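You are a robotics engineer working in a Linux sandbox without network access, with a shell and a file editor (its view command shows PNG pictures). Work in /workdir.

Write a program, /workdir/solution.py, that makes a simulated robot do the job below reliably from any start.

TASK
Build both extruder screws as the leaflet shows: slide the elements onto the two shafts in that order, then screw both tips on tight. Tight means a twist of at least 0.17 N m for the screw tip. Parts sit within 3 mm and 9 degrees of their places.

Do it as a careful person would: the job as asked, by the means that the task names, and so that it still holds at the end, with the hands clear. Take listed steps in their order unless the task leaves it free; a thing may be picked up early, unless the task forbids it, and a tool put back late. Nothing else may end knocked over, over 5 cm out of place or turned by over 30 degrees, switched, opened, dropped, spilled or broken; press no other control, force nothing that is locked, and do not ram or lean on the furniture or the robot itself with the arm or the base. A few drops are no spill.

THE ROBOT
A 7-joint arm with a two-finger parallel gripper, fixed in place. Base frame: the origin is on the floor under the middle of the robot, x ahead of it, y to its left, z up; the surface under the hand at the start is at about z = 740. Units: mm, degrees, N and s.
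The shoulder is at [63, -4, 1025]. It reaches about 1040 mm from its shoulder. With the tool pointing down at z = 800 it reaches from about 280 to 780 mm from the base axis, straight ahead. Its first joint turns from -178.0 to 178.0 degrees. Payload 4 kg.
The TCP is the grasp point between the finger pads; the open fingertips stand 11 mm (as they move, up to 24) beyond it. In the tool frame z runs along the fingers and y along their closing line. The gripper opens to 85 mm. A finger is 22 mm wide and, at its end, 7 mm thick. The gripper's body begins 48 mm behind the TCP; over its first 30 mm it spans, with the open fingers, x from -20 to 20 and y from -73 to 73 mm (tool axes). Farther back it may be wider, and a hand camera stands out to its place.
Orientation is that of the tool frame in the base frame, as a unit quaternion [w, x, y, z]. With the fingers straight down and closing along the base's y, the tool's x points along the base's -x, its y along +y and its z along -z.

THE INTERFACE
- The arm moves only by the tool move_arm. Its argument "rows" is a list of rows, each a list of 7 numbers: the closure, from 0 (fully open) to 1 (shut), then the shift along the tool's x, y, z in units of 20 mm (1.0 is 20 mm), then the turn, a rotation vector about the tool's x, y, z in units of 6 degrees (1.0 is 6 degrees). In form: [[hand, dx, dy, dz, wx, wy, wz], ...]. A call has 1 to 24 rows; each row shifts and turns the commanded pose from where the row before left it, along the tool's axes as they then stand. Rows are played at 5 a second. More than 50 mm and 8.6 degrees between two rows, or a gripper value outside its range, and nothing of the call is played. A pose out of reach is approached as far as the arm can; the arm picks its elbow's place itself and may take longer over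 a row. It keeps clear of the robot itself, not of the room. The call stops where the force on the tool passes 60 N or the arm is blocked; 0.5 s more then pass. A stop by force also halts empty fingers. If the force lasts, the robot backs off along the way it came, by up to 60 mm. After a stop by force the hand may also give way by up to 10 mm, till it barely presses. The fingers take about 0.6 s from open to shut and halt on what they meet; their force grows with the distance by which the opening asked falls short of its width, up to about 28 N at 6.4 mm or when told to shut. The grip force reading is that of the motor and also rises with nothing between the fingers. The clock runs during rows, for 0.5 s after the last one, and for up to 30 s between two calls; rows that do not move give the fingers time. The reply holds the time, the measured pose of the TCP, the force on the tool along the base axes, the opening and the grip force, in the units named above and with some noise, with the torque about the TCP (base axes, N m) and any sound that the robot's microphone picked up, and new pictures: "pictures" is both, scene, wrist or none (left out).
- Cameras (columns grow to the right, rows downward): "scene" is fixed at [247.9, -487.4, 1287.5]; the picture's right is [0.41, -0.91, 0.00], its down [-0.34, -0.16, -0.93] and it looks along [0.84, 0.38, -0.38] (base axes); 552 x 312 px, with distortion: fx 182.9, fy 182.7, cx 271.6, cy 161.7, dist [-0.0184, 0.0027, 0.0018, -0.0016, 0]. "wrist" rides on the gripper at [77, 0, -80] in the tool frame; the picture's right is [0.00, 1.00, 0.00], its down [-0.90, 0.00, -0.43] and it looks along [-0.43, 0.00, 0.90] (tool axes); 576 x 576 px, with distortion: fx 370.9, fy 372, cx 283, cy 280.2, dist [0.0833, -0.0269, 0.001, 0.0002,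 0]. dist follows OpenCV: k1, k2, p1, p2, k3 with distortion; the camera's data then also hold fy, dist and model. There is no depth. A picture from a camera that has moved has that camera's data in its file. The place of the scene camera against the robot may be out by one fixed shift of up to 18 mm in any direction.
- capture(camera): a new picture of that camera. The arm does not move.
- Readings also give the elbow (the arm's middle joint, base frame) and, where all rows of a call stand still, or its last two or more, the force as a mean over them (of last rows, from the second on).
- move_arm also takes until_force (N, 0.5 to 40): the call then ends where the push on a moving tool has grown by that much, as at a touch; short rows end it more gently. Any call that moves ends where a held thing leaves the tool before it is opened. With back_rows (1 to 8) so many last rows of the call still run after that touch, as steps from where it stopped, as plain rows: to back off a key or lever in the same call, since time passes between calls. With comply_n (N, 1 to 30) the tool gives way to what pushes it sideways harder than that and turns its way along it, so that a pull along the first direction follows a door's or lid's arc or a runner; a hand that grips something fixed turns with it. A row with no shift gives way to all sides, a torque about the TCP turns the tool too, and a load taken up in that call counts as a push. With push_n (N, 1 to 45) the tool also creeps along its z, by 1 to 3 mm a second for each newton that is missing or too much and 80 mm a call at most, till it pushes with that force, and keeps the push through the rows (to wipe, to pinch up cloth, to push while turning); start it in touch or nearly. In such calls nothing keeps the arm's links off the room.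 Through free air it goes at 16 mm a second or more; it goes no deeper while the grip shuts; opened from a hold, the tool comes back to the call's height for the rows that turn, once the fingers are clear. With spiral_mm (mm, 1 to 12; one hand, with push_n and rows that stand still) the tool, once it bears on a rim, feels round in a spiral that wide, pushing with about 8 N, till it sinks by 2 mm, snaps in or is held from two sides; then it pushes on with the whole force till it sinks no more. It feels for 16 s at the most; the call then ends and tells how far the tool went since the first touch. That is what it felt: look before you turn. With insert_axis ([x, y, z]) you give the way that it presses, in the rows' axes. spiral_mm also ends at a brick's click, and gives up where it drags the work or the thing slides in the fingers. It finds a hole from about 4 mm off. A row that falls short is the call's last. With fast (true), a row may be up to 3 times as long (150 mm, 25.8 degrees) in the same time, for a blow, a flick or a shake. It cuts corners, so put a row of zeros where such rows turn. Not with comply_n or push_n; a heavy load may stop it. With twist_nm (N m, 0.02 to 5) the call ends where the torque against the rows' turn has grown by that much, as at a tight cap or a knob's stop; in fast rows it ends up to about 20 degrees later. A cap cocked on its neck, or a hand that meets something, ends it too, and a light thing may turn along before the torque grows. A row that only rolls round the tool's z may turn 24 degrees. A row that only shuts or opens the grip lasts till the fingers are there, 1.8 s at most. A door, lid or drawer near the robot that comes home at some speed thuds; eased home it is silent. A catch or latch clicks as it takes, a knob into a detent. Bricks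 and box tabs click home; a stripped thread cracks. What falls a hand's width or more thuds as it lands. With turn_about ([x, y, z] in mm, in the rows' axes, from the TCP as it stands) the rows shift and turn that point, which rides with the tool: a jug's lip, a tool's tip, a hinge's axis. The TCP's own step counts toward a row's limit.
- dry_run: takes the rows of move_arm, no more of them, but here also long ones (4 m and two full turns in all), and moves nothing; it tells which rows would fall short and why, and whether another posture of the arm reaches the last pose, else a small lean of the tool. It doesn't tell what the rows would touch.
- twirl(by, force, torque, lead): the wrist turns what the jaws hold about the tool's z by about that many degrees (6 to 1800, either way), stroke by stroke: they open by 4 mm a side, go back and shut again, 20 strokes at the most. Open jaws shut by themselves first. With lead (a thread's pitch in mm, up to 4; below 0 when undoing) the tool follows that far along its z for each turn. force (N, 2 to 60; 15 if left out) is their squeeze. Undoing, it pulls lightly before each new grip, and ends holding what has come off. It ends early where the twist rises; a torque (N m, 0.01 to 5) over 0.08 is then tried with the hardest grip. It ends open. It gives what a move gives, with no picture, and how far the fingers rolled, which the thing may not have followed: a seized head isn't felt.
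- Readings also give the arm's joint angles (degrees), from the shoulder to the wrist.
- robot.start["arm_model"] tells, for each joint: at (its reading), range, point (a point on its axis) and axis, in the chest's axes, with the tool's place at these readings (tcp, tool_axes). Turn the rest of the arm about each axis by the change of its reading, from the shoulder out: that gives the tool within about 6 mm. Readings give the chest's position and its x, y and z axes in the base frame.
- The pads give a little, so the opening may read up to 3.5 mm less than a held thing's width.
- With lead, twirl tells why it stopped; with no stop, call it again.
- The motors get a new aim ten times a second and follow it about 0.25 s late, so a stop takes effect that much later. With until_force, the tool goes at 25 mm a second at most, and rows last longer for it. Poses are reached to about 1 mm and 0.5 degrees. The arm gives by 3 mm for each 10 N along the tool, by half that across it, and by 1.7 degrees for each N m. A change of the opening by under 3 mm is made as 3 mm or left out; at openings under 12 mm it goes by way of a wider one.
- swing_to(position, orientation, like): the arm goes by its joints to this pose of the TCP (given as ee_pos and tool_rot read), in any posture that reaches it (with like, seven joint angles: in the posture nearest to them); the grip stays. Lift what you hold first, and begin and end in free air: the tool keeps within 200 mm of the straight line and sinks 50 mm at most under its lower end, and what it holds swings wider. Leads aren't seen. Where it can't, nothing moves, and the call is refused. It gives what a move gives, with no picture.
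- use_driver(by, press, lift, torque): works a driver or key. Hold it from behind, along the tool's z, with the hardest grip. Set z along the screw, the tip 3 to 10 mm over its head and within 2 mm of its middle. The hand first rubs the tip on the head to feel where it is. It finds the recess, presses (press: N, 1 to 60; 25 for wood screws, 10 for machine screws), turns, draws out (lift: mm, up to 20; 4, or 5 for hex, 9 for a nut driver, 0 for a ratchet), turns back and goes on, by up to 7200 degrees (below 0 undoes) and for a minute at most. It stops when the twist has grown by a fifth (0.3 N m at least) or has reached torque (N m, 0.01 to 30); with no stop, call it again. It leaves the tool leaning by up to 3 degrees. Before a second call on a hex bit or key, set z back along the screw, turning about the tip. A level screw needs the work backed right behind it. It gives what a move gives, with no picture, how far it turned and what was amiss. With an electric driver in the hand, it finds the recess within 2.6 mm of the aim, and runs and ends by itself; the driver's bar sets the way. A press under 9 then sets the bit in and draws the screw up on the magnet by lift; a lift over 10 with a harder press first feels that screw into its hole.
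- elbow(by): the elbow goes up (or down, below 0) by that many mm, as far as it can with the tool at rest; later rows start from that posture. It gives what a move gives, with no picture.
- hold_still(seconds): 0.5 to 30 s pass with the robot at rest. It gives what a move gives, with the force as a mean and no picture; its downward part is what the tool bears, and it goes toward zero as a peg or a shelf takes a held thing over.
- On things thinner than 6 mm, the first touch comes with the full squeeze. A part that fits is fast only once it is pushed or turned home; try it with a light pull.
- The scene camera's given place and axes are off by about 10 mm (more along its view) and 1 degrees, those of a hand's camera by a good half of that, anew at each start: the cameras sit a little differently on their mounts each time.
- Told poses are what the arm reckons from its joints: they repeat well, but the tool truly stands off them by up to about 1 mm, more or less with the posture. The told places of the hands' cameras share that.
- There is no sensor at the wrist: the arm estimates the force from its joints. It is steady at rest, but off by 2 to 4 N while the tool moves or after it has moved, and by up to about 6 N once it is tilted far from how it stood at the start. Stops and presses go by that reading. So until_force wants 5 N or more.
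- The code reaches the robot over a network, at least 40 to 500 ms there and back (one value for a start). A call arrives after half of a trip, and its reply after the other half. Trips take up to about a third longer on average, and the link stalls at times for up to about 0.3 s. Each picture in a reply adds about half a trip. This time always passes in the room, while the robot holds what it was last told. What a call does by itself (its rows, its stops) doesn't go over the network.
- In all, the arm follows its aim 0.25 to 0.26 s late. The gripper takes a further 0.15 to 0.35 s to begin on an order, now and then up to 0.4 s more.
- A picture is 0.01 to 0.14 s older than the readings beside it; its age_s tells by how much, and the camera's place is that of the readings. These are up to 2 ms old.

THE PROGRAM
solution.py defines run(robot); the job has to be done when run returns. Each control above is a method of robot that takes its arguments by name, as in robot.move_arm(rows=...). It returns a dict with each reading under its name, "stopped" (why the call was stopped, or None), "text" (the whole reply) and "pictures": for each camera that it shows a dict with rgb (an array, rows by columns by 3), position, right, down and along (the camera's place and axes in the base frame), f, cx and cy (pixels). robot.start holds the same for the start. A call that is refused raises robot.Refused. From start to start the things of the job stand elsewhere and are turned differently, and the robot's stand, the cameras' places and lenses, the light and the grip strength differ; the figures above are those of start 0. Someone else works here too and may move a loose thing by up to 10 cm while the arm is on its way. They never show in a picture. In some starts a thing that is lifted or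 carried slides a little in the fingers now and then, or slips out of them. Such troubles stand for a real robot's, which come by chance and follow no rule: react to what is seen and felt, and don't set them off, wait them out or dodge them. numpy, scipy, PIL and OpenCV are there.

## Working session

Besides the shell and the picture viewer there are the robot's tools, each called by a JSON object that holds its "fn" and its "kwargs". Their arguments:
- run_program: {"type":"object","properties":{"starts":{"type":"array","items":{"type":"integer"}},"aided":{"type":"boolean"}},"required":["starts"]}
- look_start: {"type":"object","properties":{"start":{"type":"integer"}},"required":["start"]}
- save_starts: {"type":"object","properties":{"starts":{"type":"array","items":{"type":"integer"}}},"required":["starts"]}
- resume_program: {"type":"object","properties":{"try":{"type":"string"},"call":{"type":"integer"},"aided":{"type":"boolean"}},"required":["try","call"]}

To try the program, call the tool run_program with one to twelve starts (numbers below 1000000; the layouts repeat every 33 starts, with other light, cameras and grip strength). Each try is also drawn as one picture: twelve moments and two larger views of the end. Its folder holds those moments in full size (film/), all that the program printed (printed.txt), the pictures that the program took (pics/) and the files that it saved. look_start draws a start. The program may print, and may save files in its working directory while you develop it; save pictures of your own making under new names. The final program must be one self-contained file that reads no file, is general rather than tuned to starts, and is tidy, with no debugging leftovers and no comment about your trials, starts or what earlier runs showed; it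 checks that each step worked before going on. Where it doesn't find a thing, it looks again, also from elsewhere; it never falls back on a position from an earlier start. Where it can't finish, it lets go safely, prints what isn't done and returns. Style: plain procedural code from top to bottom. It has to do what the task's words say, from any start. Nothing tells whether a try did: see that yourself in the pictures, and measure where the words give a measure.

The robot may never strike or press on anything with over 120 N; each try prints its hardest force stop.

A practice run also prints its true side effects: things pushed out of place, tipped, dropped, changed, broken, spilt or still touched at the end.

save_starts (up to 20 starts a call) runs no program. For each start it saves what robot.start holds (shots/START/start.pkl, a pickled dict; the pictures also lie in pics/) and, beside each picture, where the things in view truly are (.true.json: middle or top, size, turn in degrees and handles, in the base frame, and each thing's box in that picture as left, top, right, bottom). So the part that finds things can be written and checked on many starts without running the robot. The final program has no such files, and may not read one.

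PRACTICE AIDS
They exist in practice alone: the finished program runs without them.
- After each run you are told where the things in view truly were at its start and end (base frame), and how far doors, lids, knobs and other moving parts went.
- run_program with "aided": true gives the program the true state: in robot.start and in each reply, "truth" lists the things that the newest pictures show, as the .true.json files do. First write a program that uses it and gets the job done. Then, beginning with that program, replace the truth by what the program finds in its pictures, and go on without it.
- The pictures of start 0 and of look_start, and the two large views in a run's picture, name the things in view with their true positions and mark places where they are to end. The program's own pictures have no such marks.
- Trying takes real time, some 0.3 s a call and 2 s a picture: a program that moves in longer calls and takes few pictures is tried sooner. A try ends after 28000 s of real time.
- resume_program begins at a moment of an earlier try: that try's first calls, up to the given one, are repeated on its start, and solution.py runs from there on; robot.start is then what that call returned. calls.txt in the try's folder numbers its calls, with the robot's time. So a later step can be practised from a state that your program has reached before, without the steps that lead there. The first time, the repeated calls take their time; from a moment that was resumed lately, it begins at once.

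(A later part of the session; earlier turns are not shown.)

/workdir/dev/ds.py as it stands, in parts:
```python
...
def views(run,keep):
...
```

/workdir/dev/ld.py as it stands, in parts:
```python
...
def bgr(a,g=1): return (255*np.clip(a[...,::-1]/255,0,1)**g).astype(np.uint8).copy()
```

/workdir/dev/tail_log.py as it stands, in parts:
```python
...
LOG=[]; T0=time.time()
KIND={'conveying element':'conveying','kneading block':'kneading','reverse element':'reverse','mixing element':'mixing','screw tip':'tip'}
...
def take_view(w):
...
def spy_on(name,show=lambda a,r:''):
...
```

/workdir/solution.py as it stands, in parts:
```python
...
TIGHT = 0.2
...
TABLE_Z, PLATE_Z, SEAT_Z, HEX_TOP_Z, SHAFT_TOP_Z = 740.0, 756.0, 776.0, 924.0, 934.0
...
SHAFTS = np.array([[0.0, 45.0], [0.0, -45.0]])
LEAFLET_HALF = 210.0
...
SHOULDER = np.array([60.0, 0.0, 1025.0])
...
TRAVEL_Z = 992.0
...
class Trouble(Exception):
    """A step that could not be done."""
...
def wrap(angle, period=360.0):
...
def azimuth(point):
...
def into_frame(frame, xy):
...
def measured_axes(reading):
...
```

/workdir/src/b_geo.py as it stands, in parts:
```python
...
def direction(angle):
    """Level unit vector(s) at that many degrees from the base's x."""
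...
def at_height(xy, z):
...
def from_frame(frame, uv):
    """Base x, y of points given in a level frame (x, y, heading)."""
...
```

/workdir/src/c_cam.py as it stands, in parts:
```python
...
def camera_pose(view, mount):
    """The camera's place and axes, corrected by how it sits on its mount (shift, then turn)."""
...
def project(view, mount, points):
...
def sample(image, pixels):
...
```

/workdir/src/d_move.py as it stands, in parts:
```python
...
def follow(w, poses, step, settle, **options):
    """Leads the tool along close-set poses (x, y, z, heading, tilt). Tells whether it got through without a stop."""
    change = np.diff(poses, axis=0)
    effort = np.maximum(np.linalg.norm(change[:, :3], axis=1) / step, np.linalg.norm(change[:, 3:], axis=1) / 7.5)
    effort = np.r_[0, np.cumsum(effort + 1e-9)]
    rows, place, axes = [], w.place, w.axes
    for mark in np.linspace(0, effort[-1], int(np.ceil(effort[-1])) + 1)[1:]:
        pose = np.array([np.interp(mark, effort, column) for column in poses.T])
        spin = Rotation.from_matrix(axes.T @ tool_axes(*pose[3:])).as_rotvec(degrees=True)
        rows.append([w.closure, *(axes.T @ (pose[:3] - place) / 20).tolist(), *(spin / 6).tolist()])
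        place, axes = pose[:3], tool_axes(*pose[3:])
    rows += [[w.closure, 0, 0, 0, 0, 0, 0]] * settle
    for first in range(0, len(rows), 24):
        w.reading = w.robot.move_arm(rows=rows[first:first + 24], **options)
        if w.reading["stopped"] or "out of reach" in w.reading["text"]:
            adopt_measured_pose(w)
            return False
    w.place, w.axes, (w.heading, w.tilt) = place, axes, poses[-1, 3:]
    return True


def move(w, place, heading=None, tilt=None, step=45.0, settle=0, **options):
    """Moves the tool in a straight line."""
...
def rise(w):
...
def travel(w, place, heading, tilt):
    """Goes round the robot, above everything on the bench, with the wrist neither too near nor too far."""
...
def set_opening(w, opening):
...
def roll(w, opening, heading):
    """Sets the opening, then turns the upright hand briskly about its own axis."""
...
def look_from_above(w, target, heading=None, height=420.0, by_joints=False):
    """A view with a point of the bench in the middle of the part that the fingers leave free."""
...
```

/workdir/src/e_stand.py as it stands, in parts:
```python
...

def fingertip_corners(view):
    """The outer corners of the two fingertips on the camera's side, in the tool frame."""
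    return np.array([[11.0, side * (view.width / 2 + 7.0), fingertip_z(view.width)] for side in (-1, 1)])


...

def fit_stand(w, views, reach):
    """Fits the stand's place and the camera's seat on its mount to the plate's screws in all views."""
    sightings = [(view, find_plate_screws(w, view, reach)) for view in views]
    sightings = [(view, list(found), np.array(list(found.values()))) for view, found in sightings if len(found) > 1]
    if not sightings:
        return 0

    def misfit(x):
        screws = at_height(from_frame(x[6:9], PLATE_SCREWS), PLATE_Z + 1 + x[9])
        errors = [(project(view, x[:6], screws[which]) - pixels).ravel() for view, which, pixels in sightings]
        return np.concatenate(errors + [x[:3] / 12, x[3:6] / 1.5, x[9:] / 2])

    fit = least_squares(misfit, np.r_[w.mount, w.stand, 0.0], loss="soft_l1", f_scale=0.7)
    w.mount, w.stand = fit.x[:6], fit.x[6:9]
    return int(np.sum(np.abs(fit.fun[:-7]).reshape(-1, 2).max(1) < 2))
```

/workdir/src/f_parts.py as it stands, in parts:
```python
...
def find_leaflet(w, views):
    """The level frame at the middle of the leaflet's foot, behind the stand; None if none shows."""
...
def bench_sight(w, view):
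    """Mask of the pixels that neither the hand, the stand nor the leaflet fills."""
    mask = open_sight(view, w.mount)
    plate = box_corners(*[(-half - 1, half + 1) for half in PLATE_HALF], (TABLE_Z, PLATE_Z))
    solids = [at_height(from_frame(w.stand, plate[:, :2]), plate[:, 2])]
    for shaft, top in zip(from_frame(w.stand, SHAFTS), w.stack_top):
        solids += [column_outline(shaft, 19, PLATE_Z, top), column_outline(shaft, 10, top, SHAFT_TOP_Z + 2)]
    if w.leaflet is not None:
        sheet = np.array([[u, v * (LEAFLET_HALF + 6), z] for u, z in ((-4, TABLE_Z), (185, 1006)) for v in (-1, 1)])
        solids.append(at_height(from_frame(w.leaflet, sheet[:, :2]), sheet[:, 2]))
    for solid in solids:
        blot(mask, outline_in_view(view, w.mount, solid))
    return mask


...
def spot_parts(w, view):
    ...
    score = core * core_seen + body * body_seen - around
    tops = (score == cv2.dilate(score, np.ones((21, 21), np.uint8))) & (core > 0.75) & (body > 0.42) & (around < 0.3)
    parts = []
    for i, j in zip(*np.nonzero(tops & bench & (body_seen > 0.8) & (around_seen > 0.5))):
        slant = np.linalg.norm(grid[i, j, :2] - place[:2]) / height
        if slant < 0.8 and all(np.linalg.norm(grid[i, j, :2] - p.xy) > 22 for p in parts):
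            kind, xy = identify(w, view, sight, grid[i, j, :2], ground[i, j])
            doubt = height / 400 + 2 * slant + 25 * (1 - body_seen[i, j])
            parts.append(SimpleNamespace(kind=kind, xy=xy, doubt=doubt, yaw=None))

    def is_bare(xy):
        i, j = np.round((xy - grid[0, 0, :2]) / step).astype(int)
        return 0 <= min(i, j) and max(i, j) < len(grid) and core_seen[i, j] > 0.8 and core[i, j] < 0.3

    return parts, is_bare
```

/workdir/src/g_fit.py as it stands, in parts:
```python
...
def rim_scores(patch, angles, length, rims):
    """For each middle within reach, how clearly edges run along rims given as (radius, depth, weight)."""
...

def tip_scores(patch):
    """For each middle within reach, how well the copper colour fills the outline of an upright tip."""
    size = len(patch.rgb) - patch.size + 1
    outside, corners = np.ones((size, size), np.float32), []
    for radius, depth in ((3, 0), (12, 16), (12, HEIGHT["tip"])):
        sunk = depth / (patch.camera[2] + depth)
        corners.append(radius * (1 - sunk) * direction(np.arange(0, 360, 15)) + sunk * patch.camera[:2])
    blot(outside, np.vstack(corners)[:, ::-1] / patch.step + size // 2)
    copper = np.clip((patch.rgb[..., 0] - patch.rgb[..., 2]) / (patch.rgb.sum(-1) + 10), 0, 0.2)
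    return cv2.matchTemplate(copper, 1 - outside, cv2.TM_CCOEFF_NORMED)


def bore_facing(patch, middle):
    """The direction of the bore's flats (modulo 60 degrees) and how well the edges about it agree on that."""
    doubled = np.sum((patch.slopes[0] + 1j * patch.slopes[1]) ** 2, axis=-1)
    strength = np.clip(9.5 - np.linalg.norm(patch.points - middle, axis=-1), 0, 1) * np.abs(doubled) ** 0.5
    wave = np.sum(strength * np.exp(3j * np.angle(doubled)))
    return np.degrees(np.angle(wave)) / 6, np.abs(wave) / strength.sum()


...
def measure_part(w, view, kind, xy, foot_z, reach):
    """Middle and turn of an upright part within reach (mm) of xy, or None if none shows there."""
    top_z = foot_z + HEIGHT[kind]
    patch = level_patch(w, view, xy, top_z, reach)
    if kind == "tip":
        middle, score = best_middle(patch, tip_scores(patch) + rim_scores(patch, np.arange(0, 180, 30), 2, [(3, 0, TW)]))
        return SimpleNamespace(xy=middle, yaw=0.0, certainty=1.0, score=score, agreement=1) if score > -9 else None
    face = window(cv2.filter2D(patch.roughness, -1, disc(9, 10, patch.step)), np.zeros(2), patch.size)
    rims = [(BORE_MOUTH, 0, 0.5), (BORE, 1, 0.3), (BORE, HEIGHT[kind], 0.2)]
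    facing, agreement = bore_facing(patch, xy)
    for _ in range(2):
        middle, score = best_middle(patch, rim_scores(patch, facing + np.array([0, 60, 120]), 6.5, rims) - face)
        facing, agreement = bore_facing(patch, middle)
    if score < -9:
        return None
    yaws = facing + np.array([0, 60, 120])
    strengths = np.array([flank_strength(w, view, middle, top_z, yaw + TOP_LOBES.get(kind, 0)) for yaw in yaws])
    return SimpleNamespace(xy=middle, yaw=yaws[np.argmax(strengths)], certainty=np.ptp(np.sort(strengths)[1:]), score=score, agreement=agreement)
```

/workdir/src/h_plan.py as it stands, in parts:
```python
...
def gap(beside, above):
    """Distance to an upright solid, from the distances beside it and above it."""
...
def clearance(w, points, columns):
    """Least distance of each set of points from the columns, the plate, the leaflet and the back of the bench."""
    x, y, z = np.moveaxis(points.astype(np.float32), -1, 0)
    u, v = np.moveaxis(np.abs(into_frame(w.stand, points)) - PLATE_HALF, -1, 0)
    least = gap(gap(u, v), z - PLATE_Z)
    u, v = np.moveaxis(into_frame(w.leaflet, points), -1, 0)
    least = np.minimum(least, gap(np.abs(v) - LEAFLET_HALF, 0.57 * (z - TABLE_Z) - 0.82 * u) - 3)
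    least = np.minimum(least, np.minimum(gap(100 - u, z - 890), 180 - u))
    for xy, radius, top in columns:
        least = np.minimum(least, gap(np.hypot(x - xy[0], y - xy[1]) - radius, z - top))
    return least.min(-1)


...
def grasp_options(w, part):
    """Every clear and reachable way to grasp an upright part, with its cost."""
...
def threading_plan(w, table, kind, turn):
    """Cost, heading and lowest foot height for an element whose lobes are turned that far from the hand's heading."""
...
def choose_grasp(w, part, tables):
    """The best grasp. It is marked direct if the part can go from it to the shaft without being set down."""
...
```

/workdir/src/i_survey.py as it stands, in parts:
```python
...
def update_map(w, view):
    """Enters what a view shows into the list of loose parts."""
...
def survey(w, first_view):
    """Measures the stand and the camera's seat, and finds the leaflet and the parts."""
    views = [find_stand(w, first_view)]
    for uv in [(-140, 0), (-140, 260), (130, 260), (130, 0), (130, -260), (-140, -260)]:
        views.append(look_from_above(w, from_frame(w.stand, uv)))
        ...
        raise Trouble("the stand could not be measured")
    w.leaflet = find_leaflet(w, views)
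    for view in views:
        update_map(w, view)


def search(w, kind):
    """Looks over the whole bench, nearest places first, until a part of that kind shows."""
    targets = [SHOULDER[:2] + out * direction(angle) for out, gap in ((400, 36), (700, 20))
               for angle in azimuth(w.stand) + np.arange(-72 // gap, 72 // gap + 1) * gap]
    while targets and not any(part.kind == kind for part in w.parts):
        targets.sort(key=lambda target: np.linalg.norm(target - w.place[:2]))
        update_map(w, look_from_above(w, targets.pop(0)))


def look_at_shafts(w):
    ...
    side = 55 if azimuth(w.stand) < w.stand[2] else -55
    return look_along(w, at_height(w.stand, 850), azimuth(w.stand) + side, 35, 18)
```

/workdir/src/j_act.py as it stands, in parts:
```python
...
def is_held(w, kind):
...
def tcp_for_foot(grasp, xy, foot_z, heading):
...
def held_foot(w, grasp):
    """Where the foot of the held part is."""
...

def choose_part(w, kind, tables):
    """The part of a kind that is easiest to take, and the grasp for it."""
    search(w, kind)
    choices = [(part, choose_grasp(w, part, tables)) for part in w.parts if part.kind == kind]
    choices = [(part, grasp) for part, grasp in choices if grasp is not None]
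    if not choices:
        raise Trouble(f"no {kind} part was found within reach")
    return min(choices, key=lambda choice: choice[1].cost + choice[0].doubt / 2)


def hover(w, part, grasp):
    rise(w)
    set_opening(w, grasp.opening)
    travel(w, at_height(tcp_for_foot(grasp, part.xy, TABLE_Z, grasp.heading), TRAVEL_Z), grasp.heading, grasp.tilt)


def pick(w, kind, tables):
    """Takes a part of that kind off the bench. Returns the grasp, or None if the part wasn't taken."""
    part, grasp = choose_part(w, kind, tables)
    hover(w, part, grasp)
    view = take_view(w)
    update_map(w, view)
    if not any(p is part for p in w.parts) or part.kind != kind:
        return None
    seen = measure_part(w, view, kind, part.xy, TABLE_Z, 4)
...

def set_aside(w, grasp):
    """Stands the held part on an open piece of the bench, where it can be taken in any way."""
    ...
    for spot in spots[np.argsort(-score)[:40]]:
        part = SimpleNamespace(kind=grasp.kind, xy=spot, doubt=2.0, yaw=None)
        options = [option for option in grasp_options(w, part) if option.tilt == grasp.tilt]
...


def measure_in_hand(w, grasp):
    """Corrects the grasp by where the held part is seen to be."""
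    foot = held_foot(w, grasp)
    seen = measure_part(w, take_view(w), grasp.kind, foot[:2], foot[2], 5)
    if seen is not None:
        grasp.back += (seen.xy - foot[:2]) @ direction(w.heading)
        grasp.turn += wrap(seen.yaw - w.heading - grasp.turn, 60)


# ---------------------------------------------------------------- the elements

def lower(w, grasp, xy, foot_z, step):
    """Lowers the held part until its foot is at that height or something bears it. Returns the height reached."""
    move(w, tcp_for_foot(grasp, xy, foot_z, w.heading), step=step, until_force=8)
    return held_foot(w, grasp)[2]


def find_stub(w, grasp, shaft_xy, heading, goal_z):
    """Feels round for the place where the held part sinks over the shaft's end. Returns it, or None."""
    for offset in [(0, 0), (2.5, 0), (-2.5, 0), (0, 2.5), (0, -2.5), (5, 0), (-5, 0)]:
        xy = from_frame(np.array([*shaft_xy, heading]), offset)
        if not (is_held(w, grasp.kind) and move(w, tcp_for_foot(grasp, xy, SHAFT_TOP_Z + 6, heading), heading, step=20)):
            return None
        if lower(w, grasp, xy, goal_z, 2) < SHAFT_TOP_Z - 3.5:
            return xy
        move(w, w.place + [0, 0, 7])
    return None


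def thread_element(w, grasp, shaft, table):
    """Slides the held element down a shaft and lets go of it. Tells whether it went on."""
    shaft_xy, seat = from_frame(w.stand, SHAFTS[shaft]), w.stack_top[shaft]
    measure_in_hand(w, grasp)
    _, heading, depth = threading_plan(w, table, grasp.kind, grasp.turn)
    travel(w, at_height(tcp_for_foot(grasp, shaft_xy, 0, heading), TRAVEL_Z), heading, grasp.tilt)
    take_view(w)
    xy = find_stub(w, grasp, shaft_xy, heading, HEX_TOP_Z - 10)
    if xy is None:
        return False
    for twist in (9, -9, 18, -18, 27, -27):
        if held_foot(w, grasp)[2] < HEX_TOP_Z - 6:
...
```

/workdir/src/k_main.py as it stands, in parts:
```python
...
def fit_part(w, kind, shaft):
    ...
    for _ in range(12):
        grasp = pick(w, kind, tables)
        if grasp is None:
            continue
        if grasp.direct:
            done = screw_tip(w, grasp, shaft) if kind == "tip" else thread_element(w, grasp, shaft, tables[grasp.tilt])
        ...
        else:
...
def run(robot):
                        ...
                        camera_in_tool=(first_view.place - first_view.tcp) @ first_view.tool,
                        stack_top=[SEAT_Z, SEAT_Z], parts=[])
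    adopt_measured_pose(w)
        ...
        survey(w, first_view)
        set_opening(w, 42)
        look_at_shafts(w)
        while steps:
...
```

```bash
cd /workdir; ls -t dev/e_tip*.py | head -3; cat $(ls -t dev/e_tip*.py | head -1); grep -n "screw_tip\|tip \[" runs/022_start15/trace.txt | cut -c1-210 | tail -32
```

```text
dev/e_tip3.py
dev/e_tip2.py
dev/e_tip.py
def _run(robot):
    w = SimpleNamespace(robot=robot, reading=robot.start, closure=0.5)
    adopt_measured_pose(w); az=azimuth(w.place); p=np.array([690.3,44.8,950.5])
    for thr in (8,12,16,22,30):
        set_opening(w,36); move(w,p,az+40,0.,settle=1); set_opening(w,0); z0=w.reading['ee_pos'][2]; f0=w.reading['ft_force'][2]
        ok=move(w,p+[0,0,14],step=5,until_force=thr)
        print('pull',thr,'STOP' if not ok else 'no',round(w.reading['ee_pos'][2]-z0,1),round(w.reading['ft_force'][2]-f0,1),w.reading['width'])
    for thr in (12,20,30):
        set_opening(w,36); move(w,p+[0,0,1],az,0.,settle=1); set_opening(w,0); x0=w.reading['ee_pos'][0]; f0=w.reading['ft_force'][0]
        ok=move(w,w.place+[14,0,0],step=5,until_force=thr)
        print('slide',thr,'STOP' if not ok else 'no',round(w.reading['ee_pos'][0]-x0,1),round(w.reading['ft_force'][0]-f0,1),w.reading['width'])
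    set_opening(w,36); move(w,p,az,0.,settle=1); set_opening(w,0)
    for dy in (10,20,28,34):
        move(w,p+[0,dy,0],step=3,settle=1); print('side',dy,w.reading['ee_pos'],w.reading['ft_force'],w.reading['width'],w.reading['gripper_force'])
    move(w,p,step=5)
    set_opening(w,36)
563:399  roll<screw_tip t920.2 r689.9 [691.0, -43.7, 949.1] h-124 t-0 F[-0.3, 2.5, 1.1] Tz0.04 w23.2 g22.5 j[16, 56, 59, 50, -46, 91, -99]   
564:      tip [(-169.0, 938.0)]
565:400  roll<screw_tip t925.4 r692.2 [690.1, -45.2, 949.6] h116 t0 F[0.4, 1.3, -0.2] Tz-0.01 w36.8 g0.0 j[-22, 59, -59, 47, 47, 91, 100]   
566:      tip [(-169.0, 938.0)]
567:401  screw_tip<fit_part t926.1 r692.8 [690.3, -45.2, 949.4] h116 t0 F[0.3, 1.1, -0.4] Tz0.01 w36.8 g0.1 j[-22, 59, -58, 47, 47, 91, 99]   
568:      tip [(-169.0, 938.0)]
569:402  roll<screw_tip t931.2 r699.3 [689.9, -44.9, 949.8] h-124 t-0 F[-1.0, 0.6, 1.0] Tz0.07 w23.6 g23.2 j[14, 55, 56, 50, -43, 90, -100]   
570:      tip [(98.0, 938.0)]
571:403  roll<screw_tip t936.1 r702.1 [690.5, -45.8, 949.6] h116 t-0 F[0.0, -0.2, 1.0] Tz-0.1 w36.8 g0.0 j[-22, 59, -59, 47, 47, 91, 99]   
572:      tip [(98.0, 938.0)]
573:404  screw_tip<fit_part t936.9 r702.4 [690.6, -45.1, 949.5] h116 t-0 F[-0.5, 0.5, 1.3] Tz-0.07 w36.8 g0.1 j[-22, 59, -58, 47, 47, 91, 99]   
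574:      tip [(98.0, 938.0)]
575:405  roll<screw_tip t941.8 r708.7 [690.1, -45.0, 949.9] h-124 t-0 F[-1.3, 1.1, 2.0] Tz-0.03 w23.6 g22.5 j[15, 56, 58, 50, -44, 91, -99]   
576:      tip [(96.0, 938.0)]
577:406  roll<screw_tip t946.9 r711.8 [690.5, -45.8, 949.2] h116 t0 F[0.2, 1.2, 1.4] Tz0.06 w37.2 g0.1 j[-21, 57, -52, 47, 42, 89, 101]   
578:      tip [(96.0, 938.0)]
579:407  screw_tip<fit_part t947.7 r712.1 [690.4, -45.5, 949.7] h116 t0 F[0.2, 1.3, 1.4] Tz0.06 w37.2 g0.1 j[-21, 57, -52, 47, 42, 89, 101]   
580:      tip [(96.0, 938.0)]
581:408  roll<screw_tip t952.7 r719.8 [690.0, -45.2, 949.8] h-124 t-0 F[-0.1, -1.2, 1.9] Tz-0.06 w23.6 g22.2 j[14, 55, 54, 50, -42, 90, -100]   
582:      tip [(94.0, 938.0)]
583:409  roll<screw_tip t957.8 r722.8 [690.8, -45.6, 949.8] h116 t-0 F[0.6, 1.5, 0.9] Tz0.01 w37.2 g0.1 j[-21, 58, -54, 47, 43, 90, 101]   
584:      tip [(94.0, 938.0)]
585:410  screw_tip<fit_part t958.5 r723.2 [690.7, -45.6, 949.5] h116 t0 F[0.8, 1.8, 1.0] Tz0.03 w37.2 g0.1 j[-21, 58, -54, 47, 43, 90, 101]   
586:      tip [(94.0, 938.0)]
587:411  roll<screw_tip t963.5 r729.4 [690.1, -44.9, 950.0] h-124 t-0 F[-2.3, 0.7, 1.0] Tz0.18 w23.6 g22.7 j[16, 56, 60, 50, -46, 92, -98]   
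588:      tip [(93.0, 938.0)]
589:412  roll<screw_tip t967.3 r732.1 [690.6, -45.1, 948.7] h56 t0 F[0.3, 0.4, 1.3] Tz-0.03 w37.2 g0.0 j[-22, 59, -58, 47, 47, 91, 39]   
590:      tip [(93.0, 938.0)]
591:413  screw_tip<fit_part t968.0 r732.5 [690.7, -44.9, 948.9] h56 t0 F[0.3, 0.4, 1.4] Tz-0.02 w37.2 g0.0 j[-22, 59, -58, 47, 47, 91, 39]   
592:      tip [(93.0, 938.0)]
593:414 twirl screw_tip<fit_part t981.3 r750.9 [690.4, -44.6, 949.0] h43 t0 F[0.3, -0.2, 0.8] Tz0.2 w36.8 g0.1 j[-21, 58, -55, 47, 44, 90, 27] {'by': 360, 'force': 60, 'torque': 0.2} the twist at the wrist rose
594:      tip [(93.0, 938.0)]
```

```bash
cd /workdir; python3 - <<'EOF'
s=open('src/g_fit.py').read()
s=s.replace('tip_scores(patch) + rim_scores(patch, np.arange(0, 180, 30), 2, [(3, 0, TW)])','tip_scores(patch)')
s=s.replace('score=score, agreement=1) if score > -9','score=score) if score > 0.75').replace('if score < -9','if score < 0.1').replace(', score=score, agreement=agreement)',', score=score)')
s=s.replace('facing, agreement = bore_facing','facing = bore_facing').replace('''(modulo 60 degrees) and how well the edges about it agree on that."""''','''(modulo 60 degrees), from the edges round its middle."""''')
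s=s.replace('''    wave = np.sum(strength * np.exp(3j * np.angle(doubled)))
    return np.degrees(np.angle(wave)) / 6, np.abs(wave) / strength.sum()
''','''    return np.degrees(np.angle(np.sum(strength * np.exp(3j * np.angle(doubled))))) / 6
''')
open('src/g_fit.py','w').write(s)
s=open('src/e_stand.py').read()
i=s.index('def fingertip_corners'); j=s.index('def fit_stand')
open('src/e_stand.py','w').write(s[:i]+s[j:])
EOF
cat > dev/t27.py <<'EOF'
from ds import *
rows=[]
for run in ('runs/022_start15','runs/022_start17','runs/022_start23'):
    V=list(views(run,lambda v:'look_at_shafts' in v.tag)); print(run,len(V),[np.round(v.tcp-V[0].tcp,1).tolist() for v in V[1:6]])
    r=[]
    for v in V:
      for sh in (0,1):
        xy=from_frame(v.stand,SHAFTS[sh]); pl,_=camera_pose(v,v.w.mount); a=np.degrees(np.arctan2(*(xy-pl[:2])[::-1]))
        z=np.arange(975,755,-.8); l=np.arange(-16,16.1,.8)
        P=at_height(np.broadcast_to(xy-l[:,None]*direction(a+90),(len(z),len(l),2)),z[:,None])
        r.append(bgr(sample(v.rgb,project(v,v.w.mount,P)),.7))
    rows.append(np.hstack(r[0::2]+r[1::2]))
    if run.endswith('15'): cv2.imwrite('v2.png',bgr(V[9].rgb,.7))
cv2.imwrite('v.png',np.vstack(rows))
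EOF
python3 dev/t27.py
```

```text
runs/022_start15 17 [[0.1, 0.8, -0.2], [-1.5, 0.5, -0.6], [-2.1, 0.9, -0.7], [-2.5, 0.9, -1.4], [-1.5, 1.4, -1.3]]
runs/022_start17 17 [[-0.8, 0.7, -0.8], [-0.7, -0.8, -2.2], [-1.8, 0.7, -1.1], [-2.1, 0.1, -1.5], [-2.1, 0.7, -2.2]]
runs/022_start23 17 [[-0.2, 1.1, 0.1], [-0.2, 1.2, -0.3], [-0.8, 2.0, -0.6], [-1.7, 1.3, -1.0], [-1.8, 2.1, -1.1]]
```

View /workdir/v.png

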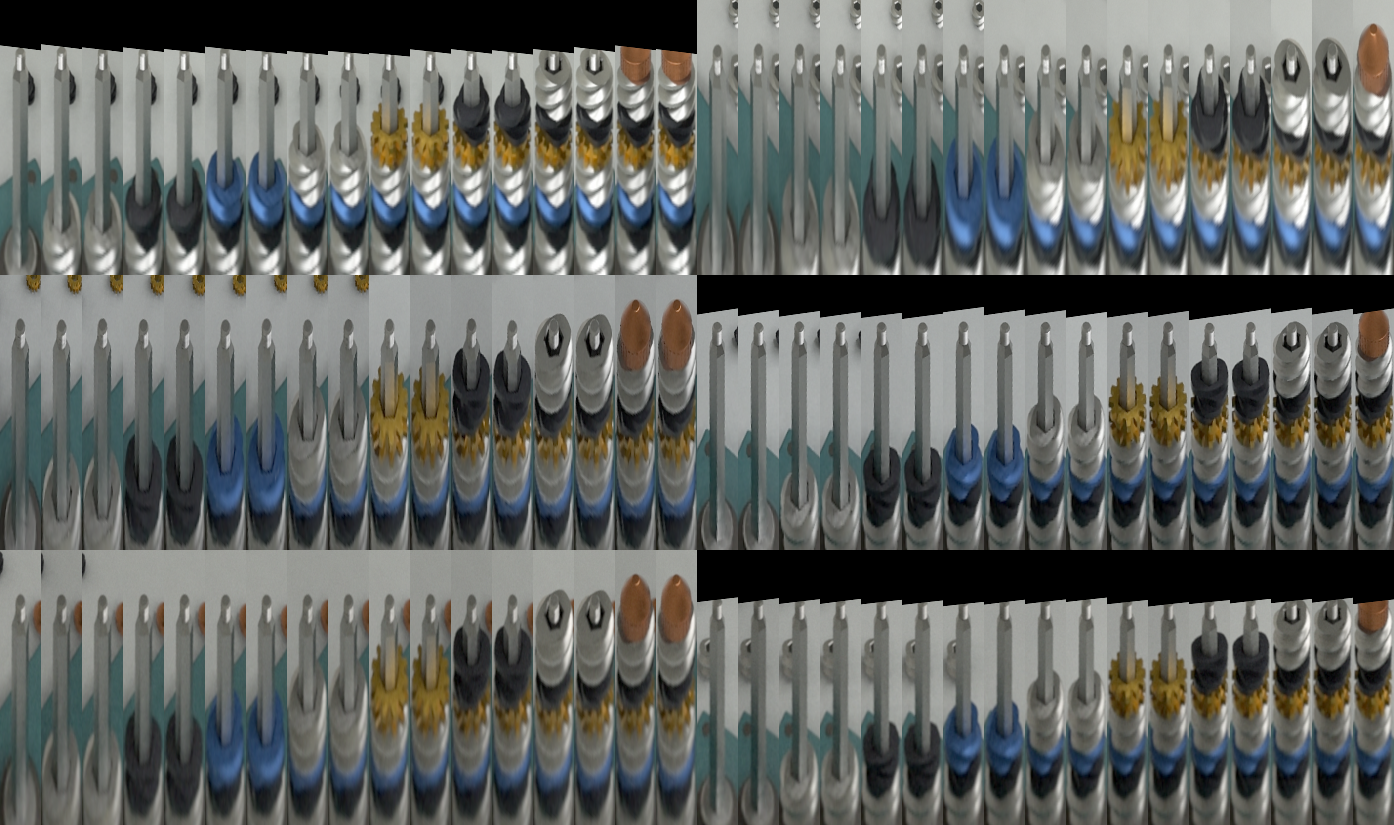

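View /workdir/v2.png

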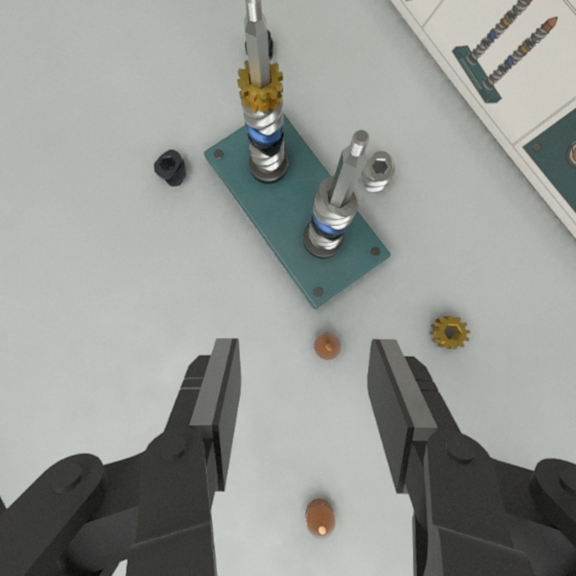

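```bash
cd /workdir; python3 - <<'EOF'
import re
def sub(f,a,b,n=1):
    s=open(f).read(); assert a in s,(f,a); open(f,'w').write(s.replace(a,b) if n==0 else s.replace(a,b,n))
# re-base after settled free moves
sub('src/d_move.py','''    w.place, w.axes, (w.heading, w.tilt) = place, axes, poses[-1, 3:]
    return True
''','''    w.place, w.axes, (w.heading, w.tilt) = place, axes, poses[-1, 3:]
    if settle and not options:
        w.place, w.axes = np.array(w.reading["ee_pos"], float), measured_axes(w.reading)
    return True
''')
sub('src/d_move.py','''    """Leads the tool along close-set poses (x, y, z, heading, tilt). Tells whether it got through without a stop."""''',
'''    """Leads the tool along close-set poses (x, y, z, heading, tilt). Tells whether it got through without a stop.

    A free move that ends with rows at rest leaves the measured pose as the start of the next one.
    """''')
sub('src/h_plan.py','''    u, v = np.moveaxis(into_frame(w.leaflet, points), -1, 0)
    least = np.minimum(least, gap(np.abs(v) - LEAFLET_HALF, 0.57 * (z - TABLE_Z) - 0.82 * u) - 3)
    least = np.minimum(least, np.minimum(gap(100 - u, z - 890), 180 - u))
''','''    if w.leaflet is not None:
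        u, v = np.moveaxis(into_frame(w.leaflet, points), -1, 0)
        least = np.minimum(least, gap(np.abs(v) - LEAFLET_HALF, 0.57 * (z - TABLE_Z) - 0.82 * u) - 3)
        least = np.minimum(least, np.minimum(gap(100 - u, z - 890), 180 - u))
''')
sub('src/i_survey.py','''def search(w, kind):
    """Looks over the whole bench, nearest places first, until a part of that kind shows."""
    targets = [SHOULDER[:2] + out * direction(angle) for out, gap in ((400, 36), (700, 20))
               for angle in azimuth(w.stand) + np.arange(-72 // gap, 72 // gap + 1) * gap]
    while targets and not any(part.kind == kind for part in w.parts):
        targets.sort(key=lambda target: np.linalg.norm(target - w.place[:2]))
        update_map(w, look_from_above(w, targets.pop(0)))
''','''def search_places(w):
    """Places from which the whole bench can be seen."""
    return [SHOULDER[:2] + out * direction(angle) for out, apart in ((400, 36), (700, 20))
            for angle in azimuth(w.stand) + np.arange(-(72 // apart), 72 // apart + 1) * apart]
''')
sub('src/i_survey.py','at_height(w.stand, 850), azimuth(w.stand) + side, 35, 18)','at_height(w.stand, 880), azimuth(w.stand) + side, 43, 12)')
sub('src/f_parts.py','doubt=doubt, yaw=None))','doubt=doubt, yaw=None, certainty=0.0))')
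s=open('src/j_act.py').read()
i=s.index('def choose_part'); j=s.index('def hover')
s=s[:i]+'''def choose_part(w, kind, tables):
    """The part of a kind that is easiest to take, and the grasp for it. Searches the bench if none is known."""
    places = search_places(w)
    while True:
        choices = [(part, choose_grasp(w, part, tables)) for part in w.parts if part.kind == kind]
        choices = [(part, grasp) for part, grasp in choices if grasp is not None]
        if choices:
            return min(choices, key=lambda choice: choice[1].cost + choice[0].doubt / 2)
        if not places:
            raise Trouble(f"no {kind} part was found within reach")
        places.sort(key=lambda place: np.linalg.norm(place - w.place[:2]))
        update_map(w, look_from_above(w, places.pop(0)))


def note_sighting(part, seen):
    """Takes over a new measurement, but keeps the lobes of an earlier one that showed them more clearly."""
    same_flats = part.yaw is not None and abs(wrap(seen.yaw - part.yaw, 60)) < 12
    if same_flats and part.certainty > seen.certainty:
        part.xy, part.yaw = seen.xy, part.yaw + wrap(seen.yaw - part.yaw, 60)
    else:
        part.xy, part.yaw, part.certainty = seen.xy, seen.yaw, seen.certainty


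'''+s[j:]
i=s.index('def pick('); j=s.index('def set_aside')
s=s[:i]+'''def pick(w, part, grasp, tables):
    """Takes a part off the bench. Returns the grasp that holds it, or None if the part wasn't taken."""
    kind = part.kind
    hover(w, part, grasp)
    view = take_view(w)
    update_map(w, view)
    if not any(p is part for p in w.parts) or part.kind != kind:
        return None
    seen = measure_part(w, view, kind, part.xy, TABLE_Z, 7)
    if seen is not None:
        note_sighting(part, seen)
    grasp = choose_grasp(w, part, tables)
    if grasp is None:
        return None
    if (grasp.heading, grasp.tilt) != (w.heading, w.tilt):
        hover(w, part, grasp)
    if not move(w, tcp_for_foot(grasp, part.xy, TABLE_Z + 45, grasp.heading), settle=2):
        return None
    seen = measure_part(w, take_view(w), kind, part.xy, TABLE_Z, 6)
    if seen is None:
        part.doubt += 5
        return None
    note_sighting(part, seen)
    approach = [[*tcp_for_foot(grasp, part.xy, z, grasp.heading), grasp.heading, grasp.tilt] for z in (TABLE_Z + 34, TABLE_Z)]
    if not follow(w, np.array([[*w.place, w.heading, w.tilt]] + approach), 5, 1, until_force=8):
        return None
    set_opening(w, 0)
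    if not is_held(w, kind):
        set_opening(w, grasp.opening)
        return None
    w.parts = [p for p in w.parts if p is not part]
    grasp.kind, grasp.turn, grasp.certainty = kind, part.yaw - grasp.heading, part.certainty
    rise(w)
    return grasp


'''+s[j:]
s=s.replace('doubt=2.0, yaw=None)','doubt=2.0, yaw=None, certainty=0.0)')
i=s.index('def measure_in_hand')
s=s[:i]+'''def measure_in_hand(w, grasp):
    """Corrects the grasp by where the held part is seen to be."""
    foot = held_foot(w, grasp)
    seen = measure_part(w, take_view(w), grasp.kind, foot[:2], foot[2], 6)
    if seen is not None:
        part = SimpleNamespace(yaw=grasp.turn + w.heading, certainty=grasp.certainty)
        note_sighting(part, seen)
        grasp.back += (part.xy - foot[:2]) @ direction(w.heading)
        grasp.turn, grasp.certainty = part.yaw - w.heading, part.certainty


def clear_tight_spots(w):
    """Moves parts away from the stand that could no longer be taken once the shafts are full."""
    built = SimpleNamespace(stand=w.stand, leaflet=w.leaflet, stack_top=[HEX_TOP_Z] * 2, parts=[])
    for part in list(w.parts):
        if all(option.room < 4.5 for option in grasp_options(built, part)):
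            grasp = choose_grasp(w, part, {})
            grasp = grasp and pick(w, part, grasp, {})
            if grasp and is_held(w, grasp.kind):
                set_aside(w, grasp)


# ---------------------------------------------------------------- the elements

def lower(w, grasp, xy, foot_z, step):
    """Lowers the held part until its foot is at that height or something bears it. Returns the height reached."""
    goal = tcp_for_foot(grasp, xy, foot_z, w.heading)
    path = [w.place, at_height(goal, max(w.place[2] - 2, goal[2])), goal]
    follow(w, np.array([[*place, w.heading, w.tilt] for place in path]), step, 0, until_force=8)
    return held_foot(w, grasp)[2]


def find_stub(w, grasp, shaft_xy, heading, goal_z):
    """Feels round for the place where the held part sinks over the shaft's end. Returns it, or None."""
    for offset in [(0, 0), (2.5, 0), (-2.5, 0), (0, 2.5), (0, -2.5), (5, 0), (-5, 0)]:
        xy = from_frame(np.array([*shaft_xy, heading]), offset)
        above = tcp_for_foot(grasp, xy, SHAFT_TOP_Z + 7, heading)
        if not (is_held(w, grasp.kind) and move(w, above, heading, step=20, settle=1)):
            return None
        if lower(w, grasp, xy, goal_z, 2) < SHAFT_TOP_Z - 3.5:
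            return xy
        move(w, w.place + [0, 0, 7])
    return None


def thread_element(w, grasp, shaft, table):
    """Slides the held element down a shaft and lets go of it. Tells whether it went on."""
    seat = w.stack_top[shaft]
    measure_in_hand(w, grasp)
    _, heading, depth = threading_plan(w, table, grasp.kind, grasp.turn)
    travel(w, at_height(tcp_for_foot(grasp, w.shafts[shaft], 0, heading), TRAVEL_Z), heading, grasp.tilt)
    if find_stub(w, grasp, w.shafts[shaft], heading, HEX_TOP_Z - 16) is None:
        return False
    for twist in (0, 8, -8, 16, -16, 24, -24):
        foot = held_foot(w, grasp)
        if foot[2] < HEX_TOP_Z - 9 or not is_held(w, grasp.kind):
            break
        move(w, tcp_for_foot(grasp, foot, foot[2] + 1, heading + twist), heading + twist)
        lower(w, grasp, foot[:2], HEX_TOP_Z - 22, 2)
    foot = held_foot(w, grasp)
    if foot[2] > HEX_TOP_Z - 9 or not is_held(w, grasp.kind):
        return False
    lower(w, grasp, foot[:2], max(depth, seat + 6), 5)
    w.shafts[shaft] = (w.shafts[shaft] + held_foot(w, grasp)[:2]) / 2
    if depth <= seat:
        lower(w, grasp, foot[:2], seat - 8, 2)
    set_opening(w, grasp.opening)
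    return True


# ---------------------------------------------------------------- the tips

def holds_against_pull(w):
    """Whether the gripped tip stays put under a light pull."""
    start, before = w.place, w.robot.hold_still(seconds=0.5)["ft_force"][2]
    move(w, start + [0, 0, 6], step=3)
    pull = before - w.reading["ft_force"][2]
    move(w, start, step=3)
    return pull > 4


def regrip_tip(w, grasp, xy, heading):
    """Lets go of the tip, turns the hand back to that heading and centres it."""
    roll(w, grasp.opening, heading)
    move(w, tcp_for_foot(grasp, xy, HEX_TOP_Z + 0.5, heading), heading, 0.0)


def screw_tip(w, grasp, shaft):
    """Sets the held tip on a shaft and screws it tight. Tells whether it went on."""
    ahead = azimuth(w.shafts[shaft])
    measure_in_hand(w, grasp)
    travel(w, at_height(tcp_for_foot(grasp, w.shafts[shaft], 0, ahead + 80), TRAVEL_Z), ahead + 80, 0.0)
    xy = find_stub(w, grasp, w.shafts[shaft], ahead + 80, HEX_TOP_Z - 4)
    if xy is None:
        return False
    move(w, tcp_for_foot(grasp, xy, held_foot(w, grasp)[2] - 2.5, ahead - 80), ahead - 80)
    if not holds_against_pull(w):
        return False
    xy, grasp.back = w.shafts[shaft], 0.0
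    for _ in range(8):
        regrip_tip(w, grasp, xy, ahead + 120)
        roll(w, 0, ahead - 120)
    for limit in [{}] + [{"twist_nm": TIGHT}] * 5:
        regrip_tip(w, grasp, xy, ahead + 50)
        set_opening(w, 0)
        if not move(w, w.place, ahead - 50, **limit):
            break
    else:
        print(f"The twist on the tip of shaft {shaft + 1} could not be confirmed.")
    set_opening(w, grasp.opening)
    return True


'''
open('src/j_act.py','w').write(s)
sub('src/k_main.py','''        grasp = pick(w, kind, tables)
        if grasp is None:
            continue
        if grasp.direct:''','''        grasp = pick(w, *choose_part(w, kind, tables), tables)
        if grasp is None:
            continue
        if grasp.direct and is_held(w, kind):''')
sub('src/k_main.py','''        set_opening(w, 42)
''','''        clear_tight_spots(w)
        rise(w)
        set_opening(w, 42)
''')
sub('src/i_survey.py','''    w.leaflet = find_leaflet(w, views)
''','''    w.shafts, w.leaflet = from_frame(w.stand, SHAFTS), find_leaflet(w, views)
''')
sub('src/k_main.py','stack_top=[SEAT_Z, SEAT_Z], parts=[])','shafts=None, stack_top=[SEAT_Z, SEAT_Z], parts=[])')
EOF
cat >> dev/tail_log.py <<'EOF'
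_measure_part=measure_part
def measure_part(w,view,kind,xy,foot_z,reach):
    r=_measure_part(w,view,kind,xy,foot_z,reach)
    LOG[view.index]['calls'].append((kind,np.array(xy),foot_z,reach))
    T=[t for t in view.truth or [] if t['name'] in KIND and np.linalg.norm(t['centre'][:2]-xy)<18 and abs(t['foot_top_z'][0]-foot_z)<20]
    TR.write('   # measure %s %s z%.1f -> %s  TRUE %s\n'%(kind,np.round(xy,1),foot_z,r and '%s yaw%.1f c%.2f s%.2f'%(np.round(r.xy,1),r.yaw,r.certainty,r.score),[(KIND[t['name']],t['centre'],t['yaw'],t['tilt']) for t in T]))
    return r
spy_on('thread_element',lambda a,r:'%s seat%.0f foot%s shafts%s'%(r,a[0].stack_top[a[2]],np.round(held_foot(a[0],a[1]),1),np.round(a[0].shafts[a[2]],1)))
EOF
cat > dev/mk.sh <<'EOF'
#!/bin/bash
cd /workdir; cat src/[a-z]_*.py dev/tail_log.py "$@" > solution.py; python3 -m py_compile solution.py && python3 -m pyflakes solution.py 2>/dev/null | head
EOF
chmod +x dev/mk.sh; dev/mk.sh; cat dev/t11.py | head -30; df -h /workdir | tail -1
```

```text
from ld import *
import time
KIND={'conveying element':'conveying','kneading block':'kneading','reverse element':'reverse','mixing element':'mixing','screw tip':'tip'}
ST=pickle.load(open('dev/stands.pkl','rb')); ST[23]=np.array([452.,-382,-45])
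R=[]
for s in range(33):
    T={}
    for t in [t for c in('scene','wrist') for t in json.load(open(f'shots/{s}/pics/000_{c}.true.json'))['things']]:
        if t['name'] in KIND: T[tuple(t['centre'][:2])]=SimpleNamespace(kind=KIND[t['name']],xy=np.array(t['centre'][:2]))
    w=SimpleNamespace(stand=ST[s],parts=list(T.values()),stack_top=[776,776]); 
    umax=max([into_frame(w.stand,p.xy)[0] for p in w.parts if abs(into_frame(w.stand,p.xy)[1])<200])
    w.leaflet=np.array([*from_frame(w.stand,[max(200,umax+45),-20]),w.stand[2]])
    for p in w.parts:
        uv=into_frame(w.stand,p.xy)
        if min(np.hypot(uv[0],abs(uv[1])-45),999)>150 and uv[0]<130 and 350<np.linalg.norm(p.xy-[60,0])<700: continue
        z={'conveying':776,'kneading':802,'reverse':822,'mixing':862,'tip':924}[p.kind]; w.stack_top=[z,z]
        t0=time.time(); O=grasp_options(w,p); dt=time.time()-t0
        b=min(O,key=lambda o:o.cost) if O else SimpleNamespace(cost=99,heading=0,tilt=0,room=0,back=0)
        R.append((b.cost,s,p.kind,np.round(uv),round(np.linalg.norm(p.xy-[60,0])),round(b.heading-azimuth(p.xy)),b.tilt,b.back,round(b.room,1),len(O)))
R.sort(key=lambda r:-r[0]); print(len(R),dt)
for r in R[:32]: print(round(r[0],1),*r[1:])
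/dev/vda        252G  2.4G   79G   3% /
```

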